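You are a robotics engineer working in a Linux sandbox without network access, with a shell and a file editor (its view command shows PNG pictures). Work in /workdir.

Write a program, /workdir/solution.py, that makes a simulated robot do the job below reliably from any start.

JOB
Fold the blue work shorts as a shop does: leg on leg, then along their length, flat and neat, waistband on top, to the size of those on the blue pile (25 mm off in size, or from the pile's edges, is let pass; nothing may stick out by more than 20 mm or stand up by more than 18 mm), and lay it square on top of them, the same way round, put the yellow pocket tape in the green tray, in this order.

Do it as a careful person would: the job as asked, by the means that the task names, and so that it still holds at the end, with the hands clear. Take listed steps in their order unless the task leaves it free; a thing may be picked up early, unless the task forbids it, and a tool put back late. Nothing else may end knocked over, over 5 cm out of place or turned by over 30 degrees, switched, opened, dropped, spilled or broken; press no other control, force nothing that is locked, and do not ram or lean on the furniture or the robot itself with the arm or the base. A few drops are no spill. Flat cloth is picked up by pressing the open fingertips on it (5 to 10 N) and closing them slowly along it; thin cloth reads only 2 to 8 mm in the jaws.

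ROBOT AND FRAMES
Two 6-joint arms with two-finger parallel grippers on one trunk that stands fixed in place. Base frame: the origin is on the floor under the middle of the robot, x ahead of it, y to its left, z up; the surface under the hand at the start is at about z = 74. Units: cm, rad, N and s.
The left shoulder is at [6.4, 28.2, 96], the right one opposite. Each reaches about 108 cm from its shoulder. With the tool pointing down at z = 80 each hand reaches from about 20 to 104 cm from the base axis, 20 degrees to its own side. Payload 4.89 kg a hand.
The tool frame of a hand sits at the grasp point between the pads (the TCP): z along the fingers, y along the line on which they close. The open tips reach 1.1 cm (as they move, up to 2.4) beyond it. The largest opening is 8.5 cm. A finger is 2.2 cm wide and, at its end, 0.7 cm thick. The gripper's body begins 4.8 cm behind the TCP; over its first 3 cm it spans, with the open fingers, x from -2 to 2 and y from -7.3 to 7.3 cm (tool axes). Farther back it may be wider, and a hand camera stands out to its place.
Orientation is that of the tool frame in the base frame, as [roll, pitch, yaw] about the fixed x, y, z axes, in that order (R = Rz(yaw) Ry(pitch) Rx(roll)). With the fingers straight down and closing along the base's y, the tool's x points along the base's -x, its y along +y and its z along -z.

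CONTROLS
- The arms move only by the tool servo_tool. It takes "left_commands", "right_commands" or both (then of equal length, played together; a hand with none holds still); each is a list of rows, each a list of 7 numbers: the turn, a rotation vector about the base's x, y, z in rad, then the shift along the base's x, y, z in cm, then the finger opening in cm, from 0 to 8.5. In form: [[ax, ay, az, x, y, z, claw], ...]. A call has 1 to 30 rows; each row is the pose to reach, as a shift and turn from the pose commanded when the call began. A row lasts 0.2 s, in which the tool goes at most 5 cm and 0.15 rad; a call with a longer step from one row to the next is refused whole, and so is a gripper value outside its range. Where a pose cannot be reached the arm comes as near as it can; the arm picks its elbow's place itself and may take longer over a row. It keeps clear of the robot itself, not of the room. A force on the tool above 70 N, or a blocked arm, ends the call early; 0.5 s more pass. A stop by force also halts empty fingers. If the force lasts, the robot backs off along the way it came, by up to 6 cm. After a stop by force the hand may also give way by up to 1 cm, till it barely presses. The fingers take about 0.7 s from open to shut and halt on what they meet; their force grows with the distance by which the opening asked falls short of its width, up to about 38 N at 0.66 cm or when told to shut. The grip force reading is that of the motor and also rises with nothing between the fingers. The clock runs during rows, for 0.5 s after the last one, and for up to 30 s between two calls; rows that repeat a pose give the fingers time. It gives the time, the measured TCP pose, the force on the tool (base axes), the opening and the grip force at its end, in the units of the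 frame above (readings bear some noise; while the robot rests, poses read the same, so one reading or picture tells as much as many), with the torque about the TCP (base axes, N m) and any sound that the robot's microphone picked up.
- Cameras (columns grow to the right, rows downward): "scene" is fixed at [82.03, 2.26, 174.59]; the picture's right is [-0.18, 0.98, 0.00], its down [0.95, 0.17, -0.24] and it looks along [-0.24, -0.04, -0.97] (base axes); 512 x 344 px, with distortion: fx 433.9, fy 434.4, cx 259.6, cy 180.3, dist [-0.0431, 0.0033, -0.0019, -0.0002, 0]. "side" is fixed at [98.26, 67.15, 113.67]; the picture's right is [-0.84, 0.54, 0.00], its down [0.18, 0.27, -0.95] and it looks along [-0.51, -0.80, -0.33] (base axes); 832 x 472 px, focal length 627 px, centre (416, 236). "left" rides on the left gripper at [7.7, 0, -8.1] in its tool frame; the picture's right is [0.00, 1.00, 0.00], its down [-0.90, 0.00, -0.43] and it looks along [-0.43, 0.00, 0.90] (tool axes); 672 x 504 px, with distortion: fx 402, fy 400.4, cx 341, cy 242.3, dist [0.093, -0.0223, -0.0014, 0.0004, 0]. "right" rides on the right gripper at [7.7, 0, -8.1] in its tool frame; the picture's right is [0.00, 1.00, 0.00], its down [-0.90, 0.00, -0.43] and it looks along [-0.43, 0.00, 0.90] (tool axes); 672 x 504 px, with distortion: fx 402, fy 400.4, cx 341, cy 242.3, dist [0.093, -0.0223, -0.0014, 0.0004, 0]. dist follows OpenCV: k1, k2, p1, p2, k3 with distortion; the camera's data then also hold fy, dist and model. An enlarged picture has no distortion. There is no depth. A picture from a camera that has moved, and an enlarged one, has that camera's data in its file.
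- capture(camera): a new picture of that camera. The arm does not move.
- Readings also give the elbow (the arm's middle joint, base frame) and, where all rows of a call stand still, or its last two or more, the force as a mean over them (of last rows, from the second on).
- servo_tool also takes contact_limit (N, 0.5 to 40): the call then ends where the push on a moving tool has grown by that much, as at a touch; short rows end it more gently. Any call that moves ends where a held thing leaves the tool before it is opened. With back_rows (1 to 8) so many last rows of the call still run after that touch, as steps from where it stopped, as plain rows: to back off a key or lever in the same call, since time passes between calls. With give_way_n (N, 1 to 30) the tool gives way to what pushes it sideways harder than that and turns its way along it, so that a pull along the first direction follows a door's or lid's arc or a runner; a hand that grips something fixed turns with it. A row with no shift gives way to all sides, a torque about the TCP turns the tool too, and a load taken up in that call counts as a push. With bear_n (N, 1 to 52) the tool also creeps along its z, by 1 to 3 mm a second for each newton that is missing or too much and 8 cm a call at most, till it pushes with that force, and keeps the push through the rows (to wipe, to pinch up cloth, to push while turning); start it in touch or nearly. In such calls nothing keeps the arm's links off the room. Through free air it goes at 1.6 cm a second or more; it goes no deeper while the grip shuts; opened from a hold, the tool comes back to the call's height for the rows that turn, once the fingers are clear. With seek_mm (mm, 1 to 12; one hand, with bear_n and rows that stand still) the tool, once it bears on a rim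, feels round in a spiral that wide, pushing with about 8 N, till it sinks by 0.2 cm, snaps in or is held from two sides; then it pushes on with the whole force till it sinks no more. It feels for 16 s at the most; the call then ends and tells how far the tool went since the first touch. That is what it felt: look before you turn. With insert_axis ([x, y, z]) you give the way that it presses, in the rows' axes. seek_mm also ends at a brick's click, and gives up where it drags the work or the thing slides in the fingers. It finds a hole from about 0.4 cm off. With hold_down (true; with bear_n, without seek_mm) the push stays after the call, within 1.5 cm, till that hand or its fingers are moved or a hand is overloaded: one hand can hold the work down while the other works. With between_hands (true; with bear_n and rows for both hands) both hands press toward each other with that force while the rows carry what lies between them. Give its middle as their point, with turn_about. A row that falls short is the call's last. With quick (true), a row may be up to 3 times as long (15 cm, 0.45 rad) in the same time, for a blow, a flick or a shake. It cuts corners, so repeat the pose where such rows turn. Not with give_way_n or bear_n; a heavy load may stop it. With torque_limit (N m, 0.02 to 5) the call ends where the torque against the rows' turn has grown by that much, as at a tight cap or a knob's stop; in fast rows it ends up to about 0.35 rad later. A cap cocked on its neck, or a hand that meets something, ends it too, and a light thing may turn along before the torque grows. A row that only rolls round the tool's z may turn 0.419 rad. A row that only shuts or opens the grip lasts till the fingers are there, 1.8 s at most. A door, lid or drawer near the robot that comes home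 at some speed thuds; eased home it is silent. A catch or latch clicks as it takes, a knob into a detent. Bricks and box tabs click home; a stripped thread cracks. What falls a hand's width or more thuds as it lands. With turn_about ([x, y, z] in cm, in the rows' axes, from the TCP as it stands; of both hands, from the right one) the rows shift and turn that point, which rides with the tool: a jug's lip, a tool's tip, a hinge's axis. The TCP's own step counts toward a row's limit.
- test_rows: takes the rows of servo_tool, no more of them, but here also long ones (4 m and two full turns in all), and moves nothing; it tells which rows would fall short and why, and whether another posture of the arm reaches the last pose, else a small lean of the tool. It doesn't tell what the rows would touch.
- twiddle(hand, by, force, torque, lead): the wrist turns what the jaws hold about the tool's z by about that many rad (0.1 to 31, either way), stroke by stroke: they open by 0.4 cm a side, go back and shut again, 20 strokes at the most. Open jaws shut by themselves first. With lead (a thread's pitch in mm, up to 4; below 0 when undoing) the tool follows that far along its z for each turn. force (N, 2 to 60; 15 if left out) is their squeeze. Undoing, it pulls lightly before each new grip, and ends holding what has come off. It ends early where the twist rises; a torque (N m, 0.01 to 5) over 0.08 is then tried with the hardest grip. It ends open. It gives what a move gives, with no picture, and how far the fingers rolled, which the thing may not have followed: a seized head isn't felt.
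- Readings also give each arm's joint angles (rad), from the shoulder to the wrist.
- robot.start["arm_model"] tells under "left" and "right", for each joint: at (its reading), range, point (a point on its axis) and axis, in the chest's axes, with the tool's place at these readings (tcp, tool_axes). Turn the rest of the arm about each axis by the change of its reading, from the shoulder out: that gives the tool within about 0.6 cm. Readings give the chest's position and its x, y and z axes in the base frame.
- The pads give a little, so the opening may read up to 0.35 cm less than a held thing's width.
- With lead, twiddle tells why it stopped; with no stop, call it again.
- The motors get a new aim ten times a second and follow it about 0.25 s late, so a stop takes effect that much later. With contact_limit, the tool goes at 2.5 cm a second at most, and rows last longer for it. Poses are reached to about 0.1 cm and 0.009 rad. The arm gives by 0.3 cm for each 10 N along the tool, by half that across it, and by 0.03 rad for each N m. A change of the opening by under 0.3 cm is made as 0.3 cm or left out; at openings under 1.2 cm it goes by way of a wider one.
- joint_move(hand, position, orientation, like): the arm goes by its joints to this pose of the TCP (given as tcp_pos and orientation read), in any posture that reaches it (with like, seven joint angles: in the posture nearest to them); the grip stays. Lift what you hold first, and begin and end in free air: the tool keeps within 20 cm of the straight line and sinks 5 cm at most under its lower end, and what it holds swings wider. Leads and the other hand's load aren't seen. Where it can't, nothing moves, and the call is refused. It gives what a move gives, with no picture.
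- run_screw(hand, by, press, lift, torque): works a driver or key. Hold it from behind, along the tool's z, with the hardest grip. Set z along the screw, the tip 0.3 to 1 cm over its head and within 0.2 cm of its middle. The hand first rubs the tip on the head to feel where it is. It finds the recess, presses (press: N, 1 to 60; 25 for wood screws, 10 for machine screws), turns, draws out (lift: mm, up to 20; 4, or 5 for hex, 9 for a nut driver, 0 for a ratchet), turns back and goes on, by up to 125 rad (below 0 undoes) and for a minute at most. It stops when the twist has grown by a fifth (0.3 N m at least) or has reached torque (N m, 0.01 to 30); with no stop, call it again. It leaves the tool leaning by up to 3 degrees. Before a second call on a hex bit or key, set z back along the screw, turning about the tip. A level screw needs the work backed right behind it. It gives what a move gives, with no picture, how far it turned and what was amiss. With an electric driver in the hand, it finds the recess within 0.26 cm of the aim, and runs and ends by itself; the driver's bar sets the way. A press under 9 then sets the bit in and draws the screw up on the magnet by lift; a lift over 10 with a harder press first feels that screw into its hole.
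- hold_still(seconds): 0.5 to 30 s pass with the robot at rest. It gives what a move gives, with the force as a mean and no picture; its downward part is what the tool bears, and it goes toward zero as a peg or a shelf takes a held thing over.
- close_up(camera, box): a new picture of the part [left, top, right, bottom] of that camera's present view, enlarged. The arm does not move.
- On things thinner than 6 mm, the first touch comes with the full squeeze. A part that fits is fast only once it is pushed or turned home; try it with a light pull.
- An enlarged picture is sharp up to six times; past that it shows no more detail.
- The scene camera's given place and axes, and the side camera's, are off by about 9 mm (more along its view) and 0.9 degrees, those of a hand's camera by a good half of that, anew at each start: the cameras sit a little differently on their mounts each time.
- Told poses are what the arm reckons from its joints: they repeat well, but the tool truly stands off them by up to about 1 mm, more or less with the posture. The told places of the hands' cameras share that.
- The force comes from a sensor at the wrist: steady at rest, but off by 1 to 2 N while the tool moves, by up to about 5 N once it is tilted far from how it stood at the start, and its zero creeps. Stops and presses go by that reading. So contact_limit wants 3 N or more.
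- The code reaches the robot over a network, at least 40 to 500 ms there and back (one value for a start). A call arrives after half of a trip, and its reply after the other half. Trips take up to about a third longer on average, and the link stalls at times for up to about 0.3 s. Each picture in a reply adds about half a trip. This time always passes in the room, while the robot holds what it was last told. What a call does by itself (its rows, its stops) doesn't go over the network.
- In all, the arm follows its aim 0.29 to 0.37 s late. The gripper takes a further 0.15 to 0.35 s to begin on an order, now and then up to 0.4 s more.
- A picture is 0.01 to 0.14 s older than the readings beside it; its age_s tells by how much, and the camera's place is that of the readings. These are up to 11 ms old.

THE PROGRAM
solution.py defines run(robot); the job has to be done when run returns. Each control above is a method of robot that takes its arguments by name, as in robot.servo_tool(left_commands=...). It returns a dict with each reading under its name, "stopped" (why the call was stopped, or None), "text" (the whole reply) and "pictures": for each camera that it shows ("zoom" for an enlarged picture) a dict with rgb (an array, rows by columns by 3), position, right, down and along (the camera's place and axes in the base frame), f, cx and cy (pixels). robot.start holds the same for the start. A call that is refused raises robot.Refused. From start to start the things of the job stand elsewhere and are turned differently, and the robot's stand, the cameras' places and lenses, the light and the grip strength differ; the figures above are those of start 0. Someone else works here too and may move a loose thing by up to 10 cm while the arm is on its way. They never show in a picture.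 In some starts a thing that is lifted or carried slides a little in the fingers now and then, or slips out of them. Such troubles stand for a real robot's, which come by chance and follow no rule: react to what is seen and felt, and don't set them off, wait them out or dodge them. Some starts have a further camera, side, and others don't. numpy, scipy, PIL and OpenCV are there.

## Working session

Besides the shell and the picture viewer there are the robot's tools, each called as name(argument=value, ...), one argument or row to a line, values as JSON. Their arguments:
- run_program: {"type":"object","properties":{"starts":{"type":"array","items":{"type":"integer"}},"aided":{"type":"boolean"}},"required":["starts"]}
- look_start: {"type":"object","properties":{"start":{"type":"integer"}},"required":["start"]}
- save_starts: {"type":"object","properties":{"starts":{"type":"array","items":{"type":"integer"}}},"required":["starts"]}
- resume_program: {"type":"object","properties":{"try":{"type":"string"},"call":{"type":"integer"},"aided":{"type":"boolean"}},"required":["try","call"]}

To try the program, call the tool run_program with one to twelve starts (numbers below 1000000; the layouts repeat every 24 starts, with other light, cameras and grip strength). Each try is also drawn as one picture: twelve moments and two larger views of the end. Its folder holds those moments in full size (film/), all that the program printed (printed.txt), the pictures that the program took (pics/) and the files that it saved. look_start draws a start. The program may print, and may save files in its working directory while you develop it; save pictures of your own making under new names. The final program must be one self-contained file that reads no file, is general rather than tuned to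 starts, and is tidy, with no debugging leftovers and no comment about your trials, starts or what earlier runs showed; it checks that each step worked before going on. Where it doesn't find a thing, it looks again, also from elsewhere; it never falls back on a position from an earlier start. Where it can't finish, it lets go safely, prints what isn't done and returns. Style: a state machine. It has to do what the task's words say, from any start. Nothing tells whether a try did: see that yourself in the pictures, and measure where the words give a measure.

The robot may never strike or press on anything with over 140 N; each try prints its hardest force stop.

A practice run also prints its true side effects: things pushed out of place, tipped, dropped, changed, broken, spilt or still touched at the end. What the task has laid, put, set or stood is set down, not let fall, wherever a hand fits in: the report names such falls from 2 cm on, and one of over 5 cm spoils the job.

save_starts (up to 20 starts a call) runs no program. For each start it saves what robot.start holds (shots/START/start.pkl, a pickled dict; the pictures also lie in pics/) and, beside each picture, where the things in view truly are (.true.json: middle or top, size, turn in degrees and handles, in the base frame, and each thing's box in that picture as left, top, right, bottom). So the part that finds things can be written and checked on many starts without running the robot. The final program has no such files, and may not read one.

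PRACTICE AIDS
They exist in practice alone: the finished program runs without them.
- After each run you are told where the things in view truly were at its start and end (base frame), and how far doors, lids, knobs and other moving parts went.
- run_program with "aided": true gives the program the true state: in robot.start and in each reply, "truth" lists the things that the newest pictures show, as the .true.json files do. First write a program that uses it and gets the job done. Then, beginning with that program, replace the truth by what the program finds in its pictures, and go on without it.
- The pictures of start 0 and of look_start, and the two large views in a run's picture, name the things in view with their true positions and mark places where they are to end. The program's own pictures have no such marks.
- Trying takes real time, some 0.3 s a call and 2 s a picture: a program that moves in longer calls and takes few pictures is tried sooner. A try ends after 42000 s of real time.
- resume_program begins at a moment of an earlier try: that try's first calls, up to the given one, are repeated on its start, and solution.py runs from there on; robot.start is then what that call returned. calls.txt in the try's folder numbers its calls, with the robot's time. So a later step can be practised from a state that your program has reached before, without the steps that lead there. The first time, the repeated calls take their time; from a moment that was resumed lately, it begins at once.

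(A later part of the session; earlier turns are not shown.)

View /tmp/a.png

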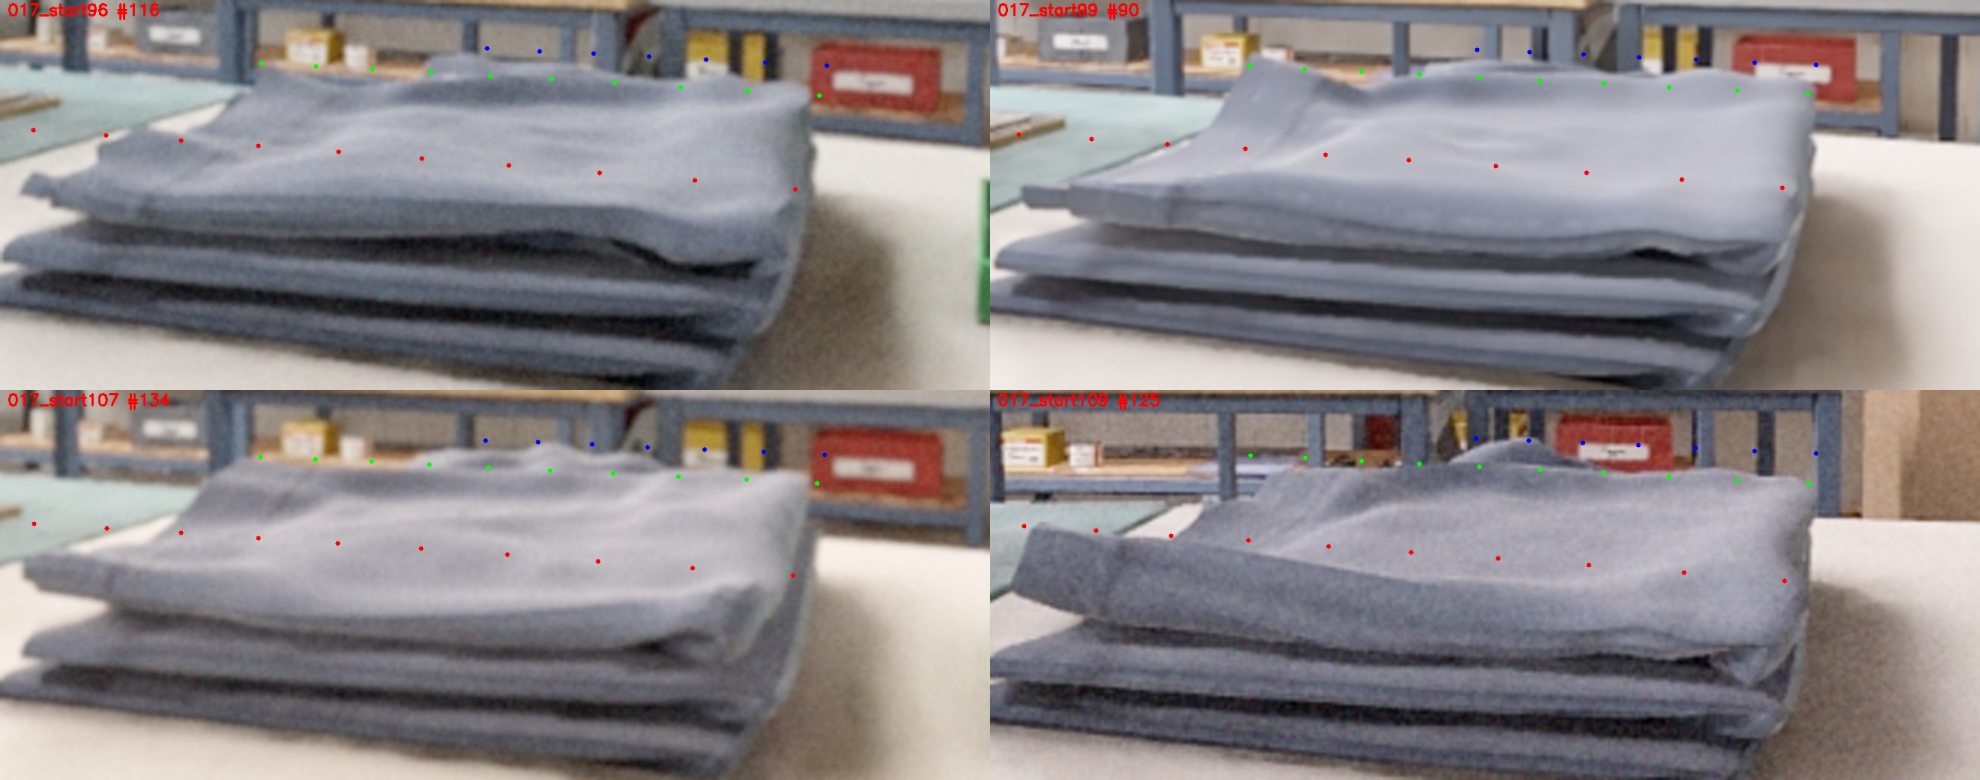

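```bash
cd /workdir/dev; cat core.py
```

```text
"""Folds the work shorts onto their pile, then puts the pocket tape in the tray.

Lengths are in cm and angles in degrees, in the robot's base frame.
"""
from collections import Counter, namedtuple
from enum import Enum, auto
from itertools import product

import cv2
import numpy as np
from scipy.ndimage import map_coordinates
from scipy.optimize import least_squares
from scipy.spatial.transform import Rotation

HANDS = ("left", "right")
SIDE = {"left": 1.0, "right": -1.0}
OTHER = {"left": "right", "right": "left"}
TABLE_Z = 74.0
UP = np.array([0.0, 0.0, 1.0])
DOWN = np.diag([-1.0, 1.0, -1.0])
WIDE = 8.5
FINGERTIP = 2.4

WAIST, BAND, RISE, HIP, LENGTH = 37.6, 5.3, 28.7, 27.3, 46.5
HALF_SHORTS = np.array([(0.0, 0.0), (0.0, WAIST / 2), (-27.0, HIP), (-LENGTH, 29.7), (-LENGTH, 5.5), (-RISE, 0.0)])
HALF_WIDTHS = ((-2.0, 18.9), (-12.0, 22.8), (-21.0, 25.0))
TAPE_LABEL_Z = TABLE_Z + 2.6
TAPE_GRIP_Z = TABLE_Z + 2.5
TRAY_MIDDLE_Z = TABLE_Z + 1.2
TRAY_OUTLINE = np.array([(-7.0, -4.3), (7.0, -4.3), (7.0, 4.3), (-7.0, 4.3)])
PILE_SIZE = np.array([26.9, 30.6])
PILE_TOP = TABLE_Z + 3.2
PILE_OUTLINE = np.array([(0.0, -0.2), (26.9, 0.0), (26.9, 19.0), (23.0, 19.0), (19.4, 21.2), (19.4, 28.8),
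                         (18.0, 28.9), (17.9, 30.4), (4.0, 29.0), (0.0, 27.3)])


# ---------------------------------------------------------------- geometry

def first(items):
    """The first item that is there, or None."""
    return next((item for item in items if item is not None), None)


def unit(v):
    v = np.asarray(v, float)
    return v / max(np.linalg.norm(v), 1e-9)


def dist(a, b):
    return float(np.linalg.norm(np.asarray(a, float) - b))


def mix(a, b, share):
    return a + share * (b - a)


def heading(v):
    return float(np.degrees(np.arctan2(v[1], v[0])))


def direction(degrees):
    return np.array([np.cos(np.radians(degrees)), np.sin(np.radians(degrees))])


def left_of(v):
    return np.array([-v[1], v[0]])


def wrap(degrees, period=360.0):
    return (degrees + period / 2) % period - period / 2


def at(xy, z):
    return np.array([xy[0], xy[1], z], float)


def turn(axis, degrees):
    return Rotation.from_rotvec(unit(axis) * np.radians(degrees)).as_matrix()


def tool(yaw, tilt=0.0, towards=None):
    """Fingers down and turned by yaw, then their tips swung by tilt towards a heading."""
    axis = at(-left_of(direction(yaw if towards is None else towards)), 0.0)
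    return turn(axis, tilt) @ turn(UP, yaw) @ DOWN


def finger_reach(opening):
    """How far the fingertips stand beyond the TCP."""
    return FINGERTIP - 0.017 * opening ** 2


class Arm:
    """Closed-form reach and link positions of one arm."""

    OFFSET, UPPER, FORE, WRIST, TOOL = 13.3, 42.5, 39.2, 10.0, 24.2

    def __init__(self, start, hand):
        self.side = SIDE[hand]
        self.base = np.add(start["arm_model"][hand]["point"][0], start["chest position"])

    def azimuth(self, pos):
        d = np.asarray(pos[:2], float) - self.base[:2]
        return heading(d) + self.side * np.degrees(np.arcsin(self.OFFSET / max(np.linalg.norm(d), 14.0)))

    def wrist(self, pos, rot):
        centre = pos - self.TOOL * rot[:, 2]
        normal = at(left_of(direction(self.azimuth(centre))), 0.0)
        axis = unit(np.cross(rot[:, 2], normal))
        return centre, normal, axis, centre - self.WRIST * axis + self.side * self.OFFSET * normal

    def roll(self, pose):
        """How far the last joint is turned from the middle of its range."""
        axis = self.wrist(pose.pos, pose.rot)[2]
        return heading((-axis @ pose.rot[:, 0], axis @ pose.rot[:, 1]))

    def reaches(self, pos, rot, spare=1.5):
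        _, normal, axis, wrist = self.wrist(pos, rot)
        return (17.0 < dist(wrist, self.base) < self.UPPER + self.FORE - spare
                and abs(normal @ rot[:, 2]) < 0.9 and axis @ rot[:, 0] < 0.9)

    def leaning_path(self, tips, rot, spare=1.5):
        """Poses with the shut fingertips at the tips, all swung out or in from rot as little as the reach asks."""
        axis = at(-left_of(direction(self.azimuth(tips[-1]))), 0.0)
        for tilt in sorted(np.arange(-50.0, 100.0, 2.5), key=abs):
            leaned = turn(axis, tilt) @ rot
            if leaned[2, 2] < 0.2 and all(self.reaches(tip - FINGERTIP * leaned[:, 2], leaned, spare) for tip in tips[::-1]):
                return [Pose(tip - FINGERTIP * leaned[:, 2], leaned) for tip in tips]
        return None

    def leaning(self, tip, rot):
        return first(self.leaning_path([tip], rot) or [])

    def spheres(self, pos, rot):
        """Centres and radii of balls that cover the arm and its hand."""
        centre, normal, axis, wrist = self.wrist(pos, rot)
        line, span = unit(wrist - self.base), dist(wrist, self.base)
        along = (self.UPPER ** 2 - self.FORE ** 2 + span ** 2) / (2 * span)
        elbow = self.base + along * line + np.sqrt(max(self.UPPER ** 2 - along ** 2, 0)) * np.cross(line, normal)
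        inward = -self.side * self.OFFSET * normal
        links = [(self.base + inward, elbow + inward, 7.5), (elbow + inward, elbow, 7.5), (elbow, wrist, 6.5),
                 (wrist, wrist + inward, 6.5), (wrist + inward - 3 * axis, centre, 6.5),
                 (centre - 3 * rot[:, 2], pos - 12 * rot[:, 2], 6.0),
                 (pos + rot @ [0, -5, -7], pos + rot @ [0, 5, -7], 4.0),
                 (pos + rot @ [0, -4, -1], pos + rot @ [0, 4, -1], 3.0),
                 (pos + rot @ [4, 0, -12], pos + rot @ [8, 0, -9], 4.0)]
        parts = [np.linspace([*a, r], [*b, r], int(dist(a, b) / 3) + 2) for a, b, r in links]
        return np.vstack(parts)


# ---------------------------------------------------------------- motion

class Trouble(Exception):
    """A step did not go as planned; the state machine decides how to go on."""


class Pose(namedtuple("Pose", "pos rot grip", defaults=(None, None, None))):

    @property
    def tip(self):
        return self.pos + FINGERTIP * self.rot[:, 2]


class Move:
    """Rows of 0.2 s for one or both hands, put together leg by leg and then played."""

    def __init__(self, body):
        self.body = body
        self.rows = [dict(body.aim)]
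        self.hands = set()

    def end(self, hand):
        return self.rows[-1][hand]

    def to(self, goals, step=4.5, rows=1, smooth=False):
        """A straight leg to the goals; what a goal leaves out stays as it is."""
        legs = {}
        for hand, goal in goals.items():
            start = self.end(hand)
            shift = np.zeros(3) if goal.pos is None else goal.pos - start.pos
            spin = np.zeros(3) if goal.rot is None else Rotation.from_matrix(goal.rot @ start.rot.T).as_rotvec()
            legs[hand] = start, shift, spin, 0.0 if goal.grip is None else goal.grip - start.grip
            rows = max(rows, np.linalg.norm(shift) / step, np.linalg.norm(spin) / (0.03 * max(step, 4.5)))
        count = int(np.ceil(rows * (1.5 if smooth else 1.0) - 1e-6))
        for s in np.arange(1, count + 1) / count:
            s = s * s * (3 - 2 * s) if smooth else s
            self.rows.append({**self.rows[-1], **{
                hand: Pose(start.pos + s * shift, Rotation.from_rotvec(s * spin).as_matrix() @ start.rot, start.grip + s * widen)
                for hand, (start, shift, spin, widen) in legs.items()}})
        self.hands.update(goals)
        return self

    def shift(self, hands, by, grip=None, **pace):
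        return self.to({h: Pose(self.end(h).pos + by, None, grip) for h in hands}, **pace)

    def wait(self, hands, rows, grip=None):
        """Stays in place but for a hair's breadth, as rows that stand still would each wait for the fingers."""
        for row in range(rows):
            self.to({h: Pose(self.end(h).pos + (0.12 * (-1) ** row, 0.0, 0.0), None,
                             None if grip is None else mix(self.end(h).grip, grip, 1 / (rows - row))) for h in hands})
        return self

    def run(self, **options):
        stopped = self.play(**options)
        if stopped:
            raise Trouble(stopped)

    def play(self, **options):
        """Returns why the robot stopped early, or None."""
        body, todo = self.body, self.rows[1:]
        while todo:
            rows = {h: np.array([self.command(body.aim[h], row[h]) for row in todo[:30]]) for h in self.hands}
            turned = np.max([np.linalg.norm(r[:, :3], axis=1) for r in rows.values()], axis=0)
            count = max(int(np.cumprod(turned < 2.0).sum()), 1)
            steps = np.vstack([np.diff(r[:count], axis=0, prepend=0.0) for r in rows.values()])
            quick = np.linalg.norm(steps[:, 3:6], axis=1).max() > 4.98 or np.linalg.norm(steps[:, :3], axis=1).max() > 0.149
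            commands = {h + "_commands": np.round(r[:count], 4).tolist() for h, r in rows.items()}
            body.state = body.robot.servo_tool(**commands, **options, **({"quick": True} if quick else {}))
            last, todo = todo[count - 1], todo[count:]
            for hand in self.hands:
                body.aim[hand] = Pose(body.pos(hand), body.rot(hand), last[hand].grip)
            if body.state["stopped"]:
                return body.state["stopped"]
            if any(dist(body.pos(h), last[h].pos) > 2.5 or dist(body.rot(h), last[h].rot) > 0.12 for h in self.hands):
                return "an arm fell short"
        return None

    @staticmethod
    def command(base, pose):
        return [*Rotation.from_matrix(pose.rot @ base.rot.T).as_rotvec(), *(pose.pos - base.pos), np.clip(pose.grip, 0.0, WIDE)]


class Body:
    """The robot's two hands: where they are, and what they see."""

    CAMERA = np.array([7.7, 0.0, -8.1])
    SIGHT = 21.0

    def __init__(self, robot):
        self.robot = robot
        self.state = robot.start
        self.arm = {h: Arm(robot.start, h) for h in HANDS}
        self.mounting = {}
        self.aim = {h: Pose(self.pos(h), self.rot(h), WIDE if self.opening(h) > 1.6 else 0.0) for h in HANDS}

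    def pos(self, hand):
        return np.array(self.state[hand + "_tcp_pos"], float)

    def rot(self, hand):
        return Rotation.from_euler("xyz", self.state[hand + "_orientation"]).as_matrix()

    def opening(self, hand):
        return self.state[hand + "_opening"]

    def move(self):
        return Move(self)

    def gap(self, poses):
        """The least distance between the two arms."""
        a, b = (self.arm[h].spheres(poses[h].pos, poses[h].rot) for h in HANDS)
        return float((np.linalg.norm(a[:, None, :3] - b[:, :3], axis=2) - a[:, None, 3] - b[:, 3]).min())

    def viewpoint(self, hand, target, distance, yaw=None):
        """The most upright pose from which the camera sees a place on the table clear of the fingers."""
        arm = self.arm[hand]
        azimuth = arm.azimuth(target)
        side = at(left_of(direction(azimuth if yaw is None else yaw)), 0.0)
        for slant in np.radians(sorted(np.arange(-40.0, 70.0, 4.0), key=lambda s: abs(s - 1.0))):
            sight = at(np.sin(slant) * direction(azimuth), -np.cos(slant))
            y = unit(side - (side @ sight) * sight)
            z = turn(y, self.SIGHT) @ sight
            rot = np.column_stack([np.cross(y, z), y, z])
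            pos = at(target, TABLE_Z) - distance * sight - rot @ self.CAMERA
            if arm.reaches(pos, rot):
                return Pose(pos, rot, WIDE)
        raise Trouble("no view of that place")

    def capture(self, camera):
        """A picture, with the parts that the robot itself hides marked."""
        pic = remounted(self.robot.capture(camera=camera)["pictures"][camera], self.mounting.get(camera, np.zeros(6)))
        hidden = robot_mask(pic, camera, {h: (self.arm[h], self.pos(h), self.rot(h), self.opening(h)) for h in HANDS})
        return {**pic, "camera": camera, "hidden": hidden}


# ---------------------------------------------------------------- pictures

def camera_axes(pic):
    return np.array([pic["right"], pic["down"], pic["along"]], float).T


def remounted(pic, error):
    """The picture with its camera shifted and turned by the error, in the camera's own axes."""
    axes = camera_axes(pic)
    right, down, along = (axes @ Rotation.from_rotvec(error[3:], degrees=True).as_matrix()).T
    return {**pic, "position": pic["position"] + axes @ error[:3], "right": right, "down": down, "along": along}


def mounting_error(sightings):
    """The camera's error that makes its sightings of one mark agree, and the worst miss that is left."""
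    def misses(x):
        found = []
        for pic, point in sightings:
            moved = remounted(pic, x[:6])
            ray = camera_axes(moved) @ camera_axes(pic).T @ (point - pic["position"])
            found.append((moved["position"] + ray * (point[2] - moved["position"][2]) / ray[2])[:2] - x[6:])
        return np.ravel(found)

    fit = least_squares(lambda x: np.r_[misses(x) / 0.15, x[:6] / 0.5], np.r_[np.zeros(6), sightings[-1][1][:2]]).x
    return fit[:6], np.abs(misses(fit)).max()


def project(pic, points):
    d = np.asarray(points, np.float32) - np.float32(pic["position"])
    depth = d @ np.float32(pic["along"])
    safe = np.maximum(depth, 0.5)
    x, y = d @ np.float32(pic["right"]) / safe, d @ np.float32(pic["down"]) / safe
    k1, k2, p1, p2, _ = pic.get("dist", np.zeros(5))
    r2 = np.minimum(x * x + y * y, 1.5)
    gain = 1 + r2 * (k1 + r2 * k2)
    u = pic["cx"] + pic["f"] * (x * gain + 2 * p1 * x * y + p2 * (r2 + 2 * x * x))
    v = pic["cy"] + pic.get("fy", pic["f"]) * (y * gain + 2 * p2 * x * y + p1 * (r2 + 2 * y * y))
    return np.stack([u, v], -1).astype(np.float32), depth


def robot_mask(pic, camera, hands):
    mask = np.zeros(pic["rgb"].shape[:2], np.uint8)
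    for hand, (arm, pos, rot, opening) in hands.items():
        if hand == camera:
            for side in (-1, 1):
                inner, end = opening / 2 - 0.5, finger_reach(opening) + 0.3
                finger = [(x, side * y, z) for x in (-1.65, 1.65) for y, z in
                          ((inner, end), (inner + 2.0, end), (inner + 4.1, -3.5), (inner - 0.6, -5.0), (inner + 4.1, -5.0))]
                pixels, _ = project(pic, pos + np.array(finger) @ rot.T)
                cv2.fillConvexPoly(mask, cv2.convexHull(pixels.astype(np.int32)), 1)
        else:
            balls = arm.spheres(pos, rot)
            for pixel, depth, radius in zip(*project(pic, balls[:, :3]), balls[:, 3]):
                if depth > 8.0:
                    cv2.circle(mask, (int(pixel[0]), int(pixel[1])), int(1.15 * pic["f"] * radius / depth), 1, -1)
    return mask.astype(bool)


class Grid:
    """Square cells over the table's plane: columns run along x, rows along y."""

    CELL = 0.25
    ORIGIN = np.array([5.0, -80.0])
    SHAPE = (660, 540)
    XY = ORIGIN + CELL * np.dstack(np.meshgrid(np.arange(SHAPE[1]), np.arange(SHAPE[0])))

    @classmethod
    def cells(cls, xy):
        return np.round((np.asarray(xy) - cls.ORIGIN) / cls.CELL).astype(np.int32)

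    @classmethod
    def fill(cls, polygon):
< truncated lines 357-415 >
        white = np.median(samples[warm >= np.percentile(warm, 85)], axis=0)
        colour -= white
        self.light = colour[..., 0]
        self.green = colour[..., 1] - colour[..., 0]
        self.blue = colour[..., 2] - colour[..., 0]
        grey = np.log(cv2.GaussianBlur(pic["rgb"].astype(np.float32).sum(2), (0, 0), 0.7) + 10.0)
        self.grey = cv2.GaussianBlur(cv2.remap(grey, pixels, None, cv2.INTER_LINEAR), (0, 0), 0.8)

    def table(self):
        return self.seen & (self.light > -0.42) & (np.abs(self.blue) < 0.12) & (np.abs(self.green) < 0.07)

    def cloth(self):
        return (self.seen & (self.blue - 0.2 * self.light > 0.3) & (self.blue > -0.1) & (self.light < -0.3)
                & (self.green < 0.72 * self.blue + 0.08))

    def yellow(self):
        return self.seen & (self.blue < -0.55) & (self.green < 0.1) & (self.green > -0.4) & (self.light > -0.9)

    def tray(self):
        return self.seen & (self.green > 0.4) & (self.green - self.blue > 0.3)


def cloth_in(views):
    """Cells that some view shows as cloth and none as bare table."""
    return np.any([v.cloth() for v in views], axis=0) & ~np.any([v.table() for v in views], axis=0)


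def best_span(values):
    """First and last index of the run with the largest sum."""
    total = np.r_[0.0, np.cumsum(values)]
    last = int(np.argmax(total - np.minimum.accumulate(total)))
    return int(np.argmin(total[:last + 1])), last


def best_path(gain, bend):
    """For each row the column of the path that gathers the most gain, where a step sideways costs bend."""
    total, steps = gain[0], []
    for row in gain[1:]:
        ways = np.array([np.r_[-np.inf, total[:-1]] - bend, total, np.r_[total[1:], -np.inf] - bend])
        total = ways.max(0) + row
        steps.append(ways.argmax(0) - 1)
    path = [int(total.argmax())]
    for step in steps[::-1]:
        path.insert(0, path[0] + step[path[0]])
    return np.arange(len(gain)), np.array(path)


class Table:
    """The rectangle of the table top; inward points from its near edge to its far edge."""

    def __init__(self, views):
        votes = np.zeros(Grid.SHAPE, np.float32)
        for v in views:
            plain = v.table()
            votes += np.where(plain, np.clip(1.4 + 5 * v.light, -0.3, 1), np.where(v.cloth() | v.tray(), -0.05, -1.0)) * v.seen
        votes = np.clip(votes, -1, 1) - 0.02
        parts = Grid.blobs(Grid.morph(votes > 0.5, cv2.MORPH_OPEN, 1.5), 1500.0)
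        if not parts:
            raise Trouble("the table is not in view")
        (cx, cy), (w, h), angle = cv2.minAreaRect(Grid.outline(parts[0]).astype(np.float32))
        angle += 90.0 if w > h else 0.0
        angle += 180.0 if direction(angle) @ (cx, cy) < 0 else 0.0
        fits = [self.fit(votes, np.array([cx, cy]), angle + change) for change in np.arange(-6.0, 6.1, 0.5)]
        _, self.yaw, self.middle, self.half = max(fits, key=lambda f: f[0])
        self.yaw = wrap(self.yaw)
        self.inward = direction(self.yaw)
        self.across = left_of(self.inward)
        self.mask = self.clearance(Grid.XY) > 0.0

    @staticmethod
    def fit(votes, middle, yaw):
        steps = np.arange(-80.0, 80.0, 0.5)
        axes = np.array([direction(yaw), left_of(direction(yaw))])
        cut = Grid.read(votes, middle + steps[:, None, None] * axes[0] + steps[None, :, None] * axes[1])
        rows, cols = (130, 190), (90, 230)
        for _ in range(3):
            rows = best_span(cut[:, cols[0]:cols[1]].sum(1))
            cols = best_span(cut[rows[0]:rows[1]].sum(0))
        spans = np.array([rows, cols]) * 0.5 - 80.25
        return cut[rows[0]:rows[1], cols[0]:cols[1]].sum(), yaw, middle + spans.mean(1) @ axes, np.diff(spans)[:, 0] / 2

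    def clearance(self, xy):
        """How far a point lies inside the nearest edge."""
        d = np.asarray(xy) - self.middle
        return np.minimum(self.half[0] - np.abs(d @ self.inward), self.half[1] - np.abs(d @ self.across))


def inward_at(mask, point, radius=5.0):
    inside = Grid.XY[mask]
    return unit(inside[np.linalg.norm(inside - point, axis=1) < radius].mean(0) - point)


def corners(mask, radius=4.0):
    """Convex corners of an outline, the sharpest first, as (tip, inward direction, opening angle)."""
    size = 2 * int(radius / Grid.CELL) + 1
    disc = cv2.getStructuringElement(cv2.MORPH_ELLIPSE, (size, size)).astype(np.float32)
    line = Grid.outline(mask)
    angle = 360.0 * Grid.read(cv2.filter2D(mask.astype(np.float32), -1, disc / disc.sum()), line)
    found = []
    for k in np.argsort(angle):
        if angle[k] > 150.0:
            break
        if all(dist(line[k], tip) > 1.5 * radius for tip, _, _ in found):
            found.append((line[k], inward_at(mask, line[k]), float(angle[k])))
    return found


class Frame:
    """Axes of a thing on the table: a runs along its length, b to the right of that."""

    def __init__(self, origin, yaw):
        self.origin, self.yaw = np.asarray(origin, float), yaw
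        self.a = direction(yaw)
        self.b = -left_of(self.a)

    def place(self, ab):
        return self.origin + np.asarray(ab, float) @ np.array([self.a, self.b])

    def local(self, xy):
        return (np.asarray(xy) - self.origin) @ np.array([self.a, self.b]).T

    def moved(self, ab):
        return Frame(self.place(ab), self.yaw)

    def along(self, points, weights=None):
        """The frame shifted sideways and turned so that its a axis runs through the points."""
        slope, offset = np.polyfit(*self.local(points).T, 1, w=weights)
        return Frame(self.place((0.0, offset)), self.yaw - np.degrees(np.arctan(slope)))


def patch(a_range, b_range, count=8):
    return np.array([(a, b) for a in np.linspace(*a_range, count) for b in np.linspace(*b_range, count)])


def line_between(start, end, spacing=0.5):
    return np.linspace(start, end, int(dist(start, end) / spacing) + 2)


def along_outline(polygon, spacing=1.0):
    return np.vstack([line_between(p, q, spacing)[:-1] for p, q in zip(polygon, np.roll(polygon, -1, axis=0))])


def whole_part(view, mask, table, least, most):
    """The largest part of the mask on the table, if its area is right and all of it is in the picture."""
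    parts = Grid.blobs(Grid.morph(mask & (table.clearance(Grid.XY) > -1.0), cv2.MORPH_CLOSE, 0.5), least)
    return next((part for part in parts if Grid.area(part) < most and view.seen[Grid.morph(part, cv2.MORPH_DILATE, 0.5)].all()), None)


def find_tape(pic, table):
    view = TopView(pic, TAPE_LABEL_Z, table.mask)
    part = whole_part(view, view.yellow(), table, 8.0, 50.0)
    if part is None or table.clearance(Grid.XY[part].mean(0)) < 1.0 or np.ptp(Grid.XY[part], axis=0).max() > 10.0:
        return None
    label = part & (view.light < -0.7) & (view.blue > -0.3)
    return Frame(Grid.XY[label if Grid.area(label) > 2.0 else part].mean(0), table.yaw)


def find_tray(pic, table):
    view = TopView(pic, TRAY_MIDDLE_Z, table.mask)
    part = whole_part(view, view.tray(), table, 70.0, 250.0)
    if part is None:
        return None
    middle, (w, h), angle = cv2.minAreaRect(Grid.outline(part).astype(np.float32))
    return Frame(middle, angle + (90.0 if h > w else 0.0))


def find_pile(pics, table):
    """The pile's frame, from the corner where its fold meets its straight side."""
    views = [TopView(pic, PILE_TOP - 0.6, table.mask) for pic in pics]
    cloth = Grid.morph(cloth_in(views) & (table.clearance(Grid.XY) > -2.0), cv2.MORPH_CLOSE, 0.5)
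    votes = (cloth.astype(np.float32) - (np.any([v.table() for v in views], axis=0) & ~cloth))[::4, ::4]
    middle, best = PILE_SIZE / 2, (-np.inf,)
    for yaw in range(0, 360, 6):
        shape = np.round(Frame((25, 25), yaw).place(PILE_OUTLINE - middle) * 16).astype(np.int32)
        inside = cv2.fillPoly(np.zeros((51, 51), np.uint8), [shape], 1, shift=4)
        ring = cv2.dilate(inside, np.ones((5, 5), np.uint8)) - inside
        score = cv2.filter2D(votes, -1, (inside / inside.sum() - ring / ring.sum()).astype(np.float32) / 2)
        cell = np.unravel_index(np.argmax(score), score.shape)
        best = max(best, (score[cell], yaw, *Grid.XY[::4, ::4][cell]))
    if best[0] < 0.7:
        return None
    outside, rim = Grid.outside(cloth), along_outline(PILE_OUTLINE) - middle
    start = np.array(best[1:])
    fit = least_squares(lambda p: outside(Frame(p[1:] + start[1:] - 10.0, p[0] + start[0] - 10.0).place(rim)), [10.0] * 3,
                        loss="cauchy", f_scale=0.5, diff_step=0.01).x + start - 10.0
    return Frame(fit[1:], wrap(fit[0])).moved(-middle)


def far_edge(pic, pile, table):
    """How far the cloth reaches ahead, in lanes along the pile's length; NaN in lanes that are hidden."""
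    view, ahead = TopView(pic, PILE_TOP, table.mask), np.arange(22.0, 40.0, 0.25)
    lanes = pile.place(np.dstack(np.meshgrid(ahead, np.arange(4.0, 14.1))))
    cloth, bare = Grid.read(view.cloth(), lanes) & (table.clearance(lanes) > 1.0), Grid.read(view.seen & ~view.cloth(), lanes)
    ends = [best_span(lane)[1] for lane in cloth * 1.0 - bare]
    return np.array([ahead[end - 1] if end and lane[end:end + 6].any() else np.nan for end, lane in zip(ends, bare | (table.clearance(lanes) < 1.0))])


def stack_fault(pic, pile, table):
    """What is amiss with the shorts on the pile, or None."""
    view = TopView(pic, PILE_TOP + 0.8, table.mask)
    shape = Grid.fill(pile.place(PILE_OUTLINE))
    cloth = Grid.morph(view.cloth() & (table.clearance(Grid.XY) > 1.5), cv2.MORPH_OPEN, 0.5)
    stack = first(part for part in Grid.blobs(cloth, 300.0) if (part & shape).any())
    if stack is None:
        raise Trouble("the pile is not in view")
    if np.max(np.abs(pile.local(Grid.XY[stack]) - PILE_SIZE / 2) - PILE_SIZE / 2) > 2.3 or Grid.depth(~shape)[stack].max() > 3.5:
        return "the shorts stick out over the pile"
    grey = Grid.sample(view.grey, pile.place(np.dstack(np.meshgrid(np.arange(3.25, 25.3, 0.25), np.arange(2.5, 15.6, 0.5)))))
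    ridge = np.clip(grey[:, 3:-3] - np.maximum(grey[:, :-6], grey[:, 6:]), -0.05, 0.2)
    return "a fold runs across the top of the shorts" if ridge[best_path(ridge, 0.004)].mean() > 0.07 else None


class Shorts:
    """The shorts as they lie on the table, seen from above."""

    def __init__(self, views, mask):
        self.views, self.mask = views, mask
        self.outside = Grid.outside(mask)
        self.outline = Grid.outline(mask)
        self.middle = Grid.XY[mask].mean(0)
        self.area = Grid.area(mask)
        self.seen = np.any([view.seen for view in views], axis=0)

    def all_in_view(self, table):
        rim = Grid.morph(self.mask, cv2.MORPH_DILATE, 1.0) & ~self.mask & table.mask
        return bool(rim.any() and self.seen[rim].mean() > 0.95)

    def edge(self, start, way, most):
        """How far one goes from start before leaving the cloth."""
        steps = np.arange(0.0, most, 0.1)
        inside = self.outside(start + steps[:, None] * way) < 0.0
        return most if inside.all() else float(steps[np.argmin(inside)])

    def farthest(self, way):
        return self.outline[np.argmax(self.outline @ way)]

    def two_corners(self, frame, flare):
        """The left and the right corner of the end that the frame points to; with more flare, ones farther to the sides."""
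        return [self.farthest(frame.a - SIDE[h] * flare * frame.b) for h in HANDS]

    def notch(self, start, end):
        """How far the cloth's edge recedes from the line between two points."""
        return float(self.outside(line_between(mix(start, end, 0.25), mix(start, end, 0.75))).max())

    def trace(self, frame, length, stray):
        """Follows a stitched line back from the frame's origin; gives its points and how plain each is."""
        strip = frame.place(np.dstack(np.meshgrid(-np.arange(0.0, length, 0.5), np.arange(-stray - 0.5, stray + 0.51, 0.25), indexing="ij")))
        gain = 0.0
        for view in self.views:
            grey = Grid.sample(view.grey, strip)
            valley = np.minimum(grey[:, :-4], grey[:, 4:]) - grey[:, 2:-2]
            faint = np.maximum(grey[:, :-4], grey[:, 4:]) - grey[:, 2:-2] < 0.2
            gain = np.maximum(gain, np.clip((valley - 0.008) / 0.018, 0.0, 1.4) * faint * Grid.read(view.seen, strip[:, 2:-2]))
        path = best_path(gain, 0.3)
        return strip[:, 2:-2][path], np.minimum(gain[path], 1.0)

    def centre_seam(self, guess):
        """The frame at the waist's end of the centre seam, and the crotch, of shorts that lie with their waist where the guess points."""
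        for _ in range(2):
            left, right = self.two_corners(guess, 0.5)
            guess = Frame(mix(left, right, 0.5), heading(left - right) - 90.0)
        across = np.arange(-8.0, 8.1, 0.25)
        depths = np.array([15.0 + self.edge(guess.place((-15.0, b)), -guess.a, 25.0) for b in across])
        seam = Frame(guess.origin, heading(guess.origin - guess.place((-depths.min(), across[depths < depths.min() + 0.8].mean()))))
        points, plain = self.trace(seam.moved((-5.5, 0.0)), 20.0, 4.0)
        if plain.mean() > 0.6:
            seam = seam.along(points, plain + 0.01)
        top, crotch = (seam.place((start + way * self.edge(seam.place((start, 0.0)), way * seam.a, 20.0), 0.0)) for start, way in ((-8.0, 1.0), (-18.0, -1.0)))
        return Frame(top, seam.yaw), crotch

    def widths(self, seam):
        """By how much each half is wider than a flat one, from the waist down to the hip."""
        return np.array([[8.0 + self.edge(seam.place((a, 8.0 * side)), side * seam.b, 26.0) - width
                          for a, width in HALF_WIDTHS] for side in (-1.0, 1.0)])

    def band(self, seam):
        """How much of the waistband's depth shows; less than all where it is tucked under."""
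        points, plain = self.trace(Frame(seam.place((-4.5, -14.0)), seam.yaw + 90.0), 28.0, 3.5)
        return float(-np.median(seam.local(points)[:, 0])) if plain.mean() > 0.5 else BAND

    def doubled(self, guess):
        """The frame at the waist's end of the fold of shorts that lie leg on leg."""
        frame = guess
        for _ in range(2):
            starts = frame.place([(a, 10.0) for a in np.arange(-26.0, -3.9, 1.0)])
            frame = frame.along([start - self.edge(start, -frame.b, 16.0) * frame.b for start in starts])
        ahead = np.median([self.edge(frame.place((-10.0, b)), frame.a, 18.0) for b in np.arange(2.0, 14.0)])
        return frame.moved((ahead - 10.0, 0.0))

    def lacks(self, polygon, table):
        """How far the cloth falls short of a shape's outline, where that lies on the table."""
        rim = along_outline(polygon)
        rim = rim[(table.clearance(rim) > 1.5) & Grid.read(self.seen, rim)]
        return float(self.outside(rim).max()) if len(rim) else np.inf

    def beyond(self, polygon):
        """How far the cloth sticks out of a shape, and where."""
        out = Grid.read(Grid.depth(~Grid.fill(polygon)), self.outline)
        return float(out.max()), self.outline[np.argmax(out)]
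```

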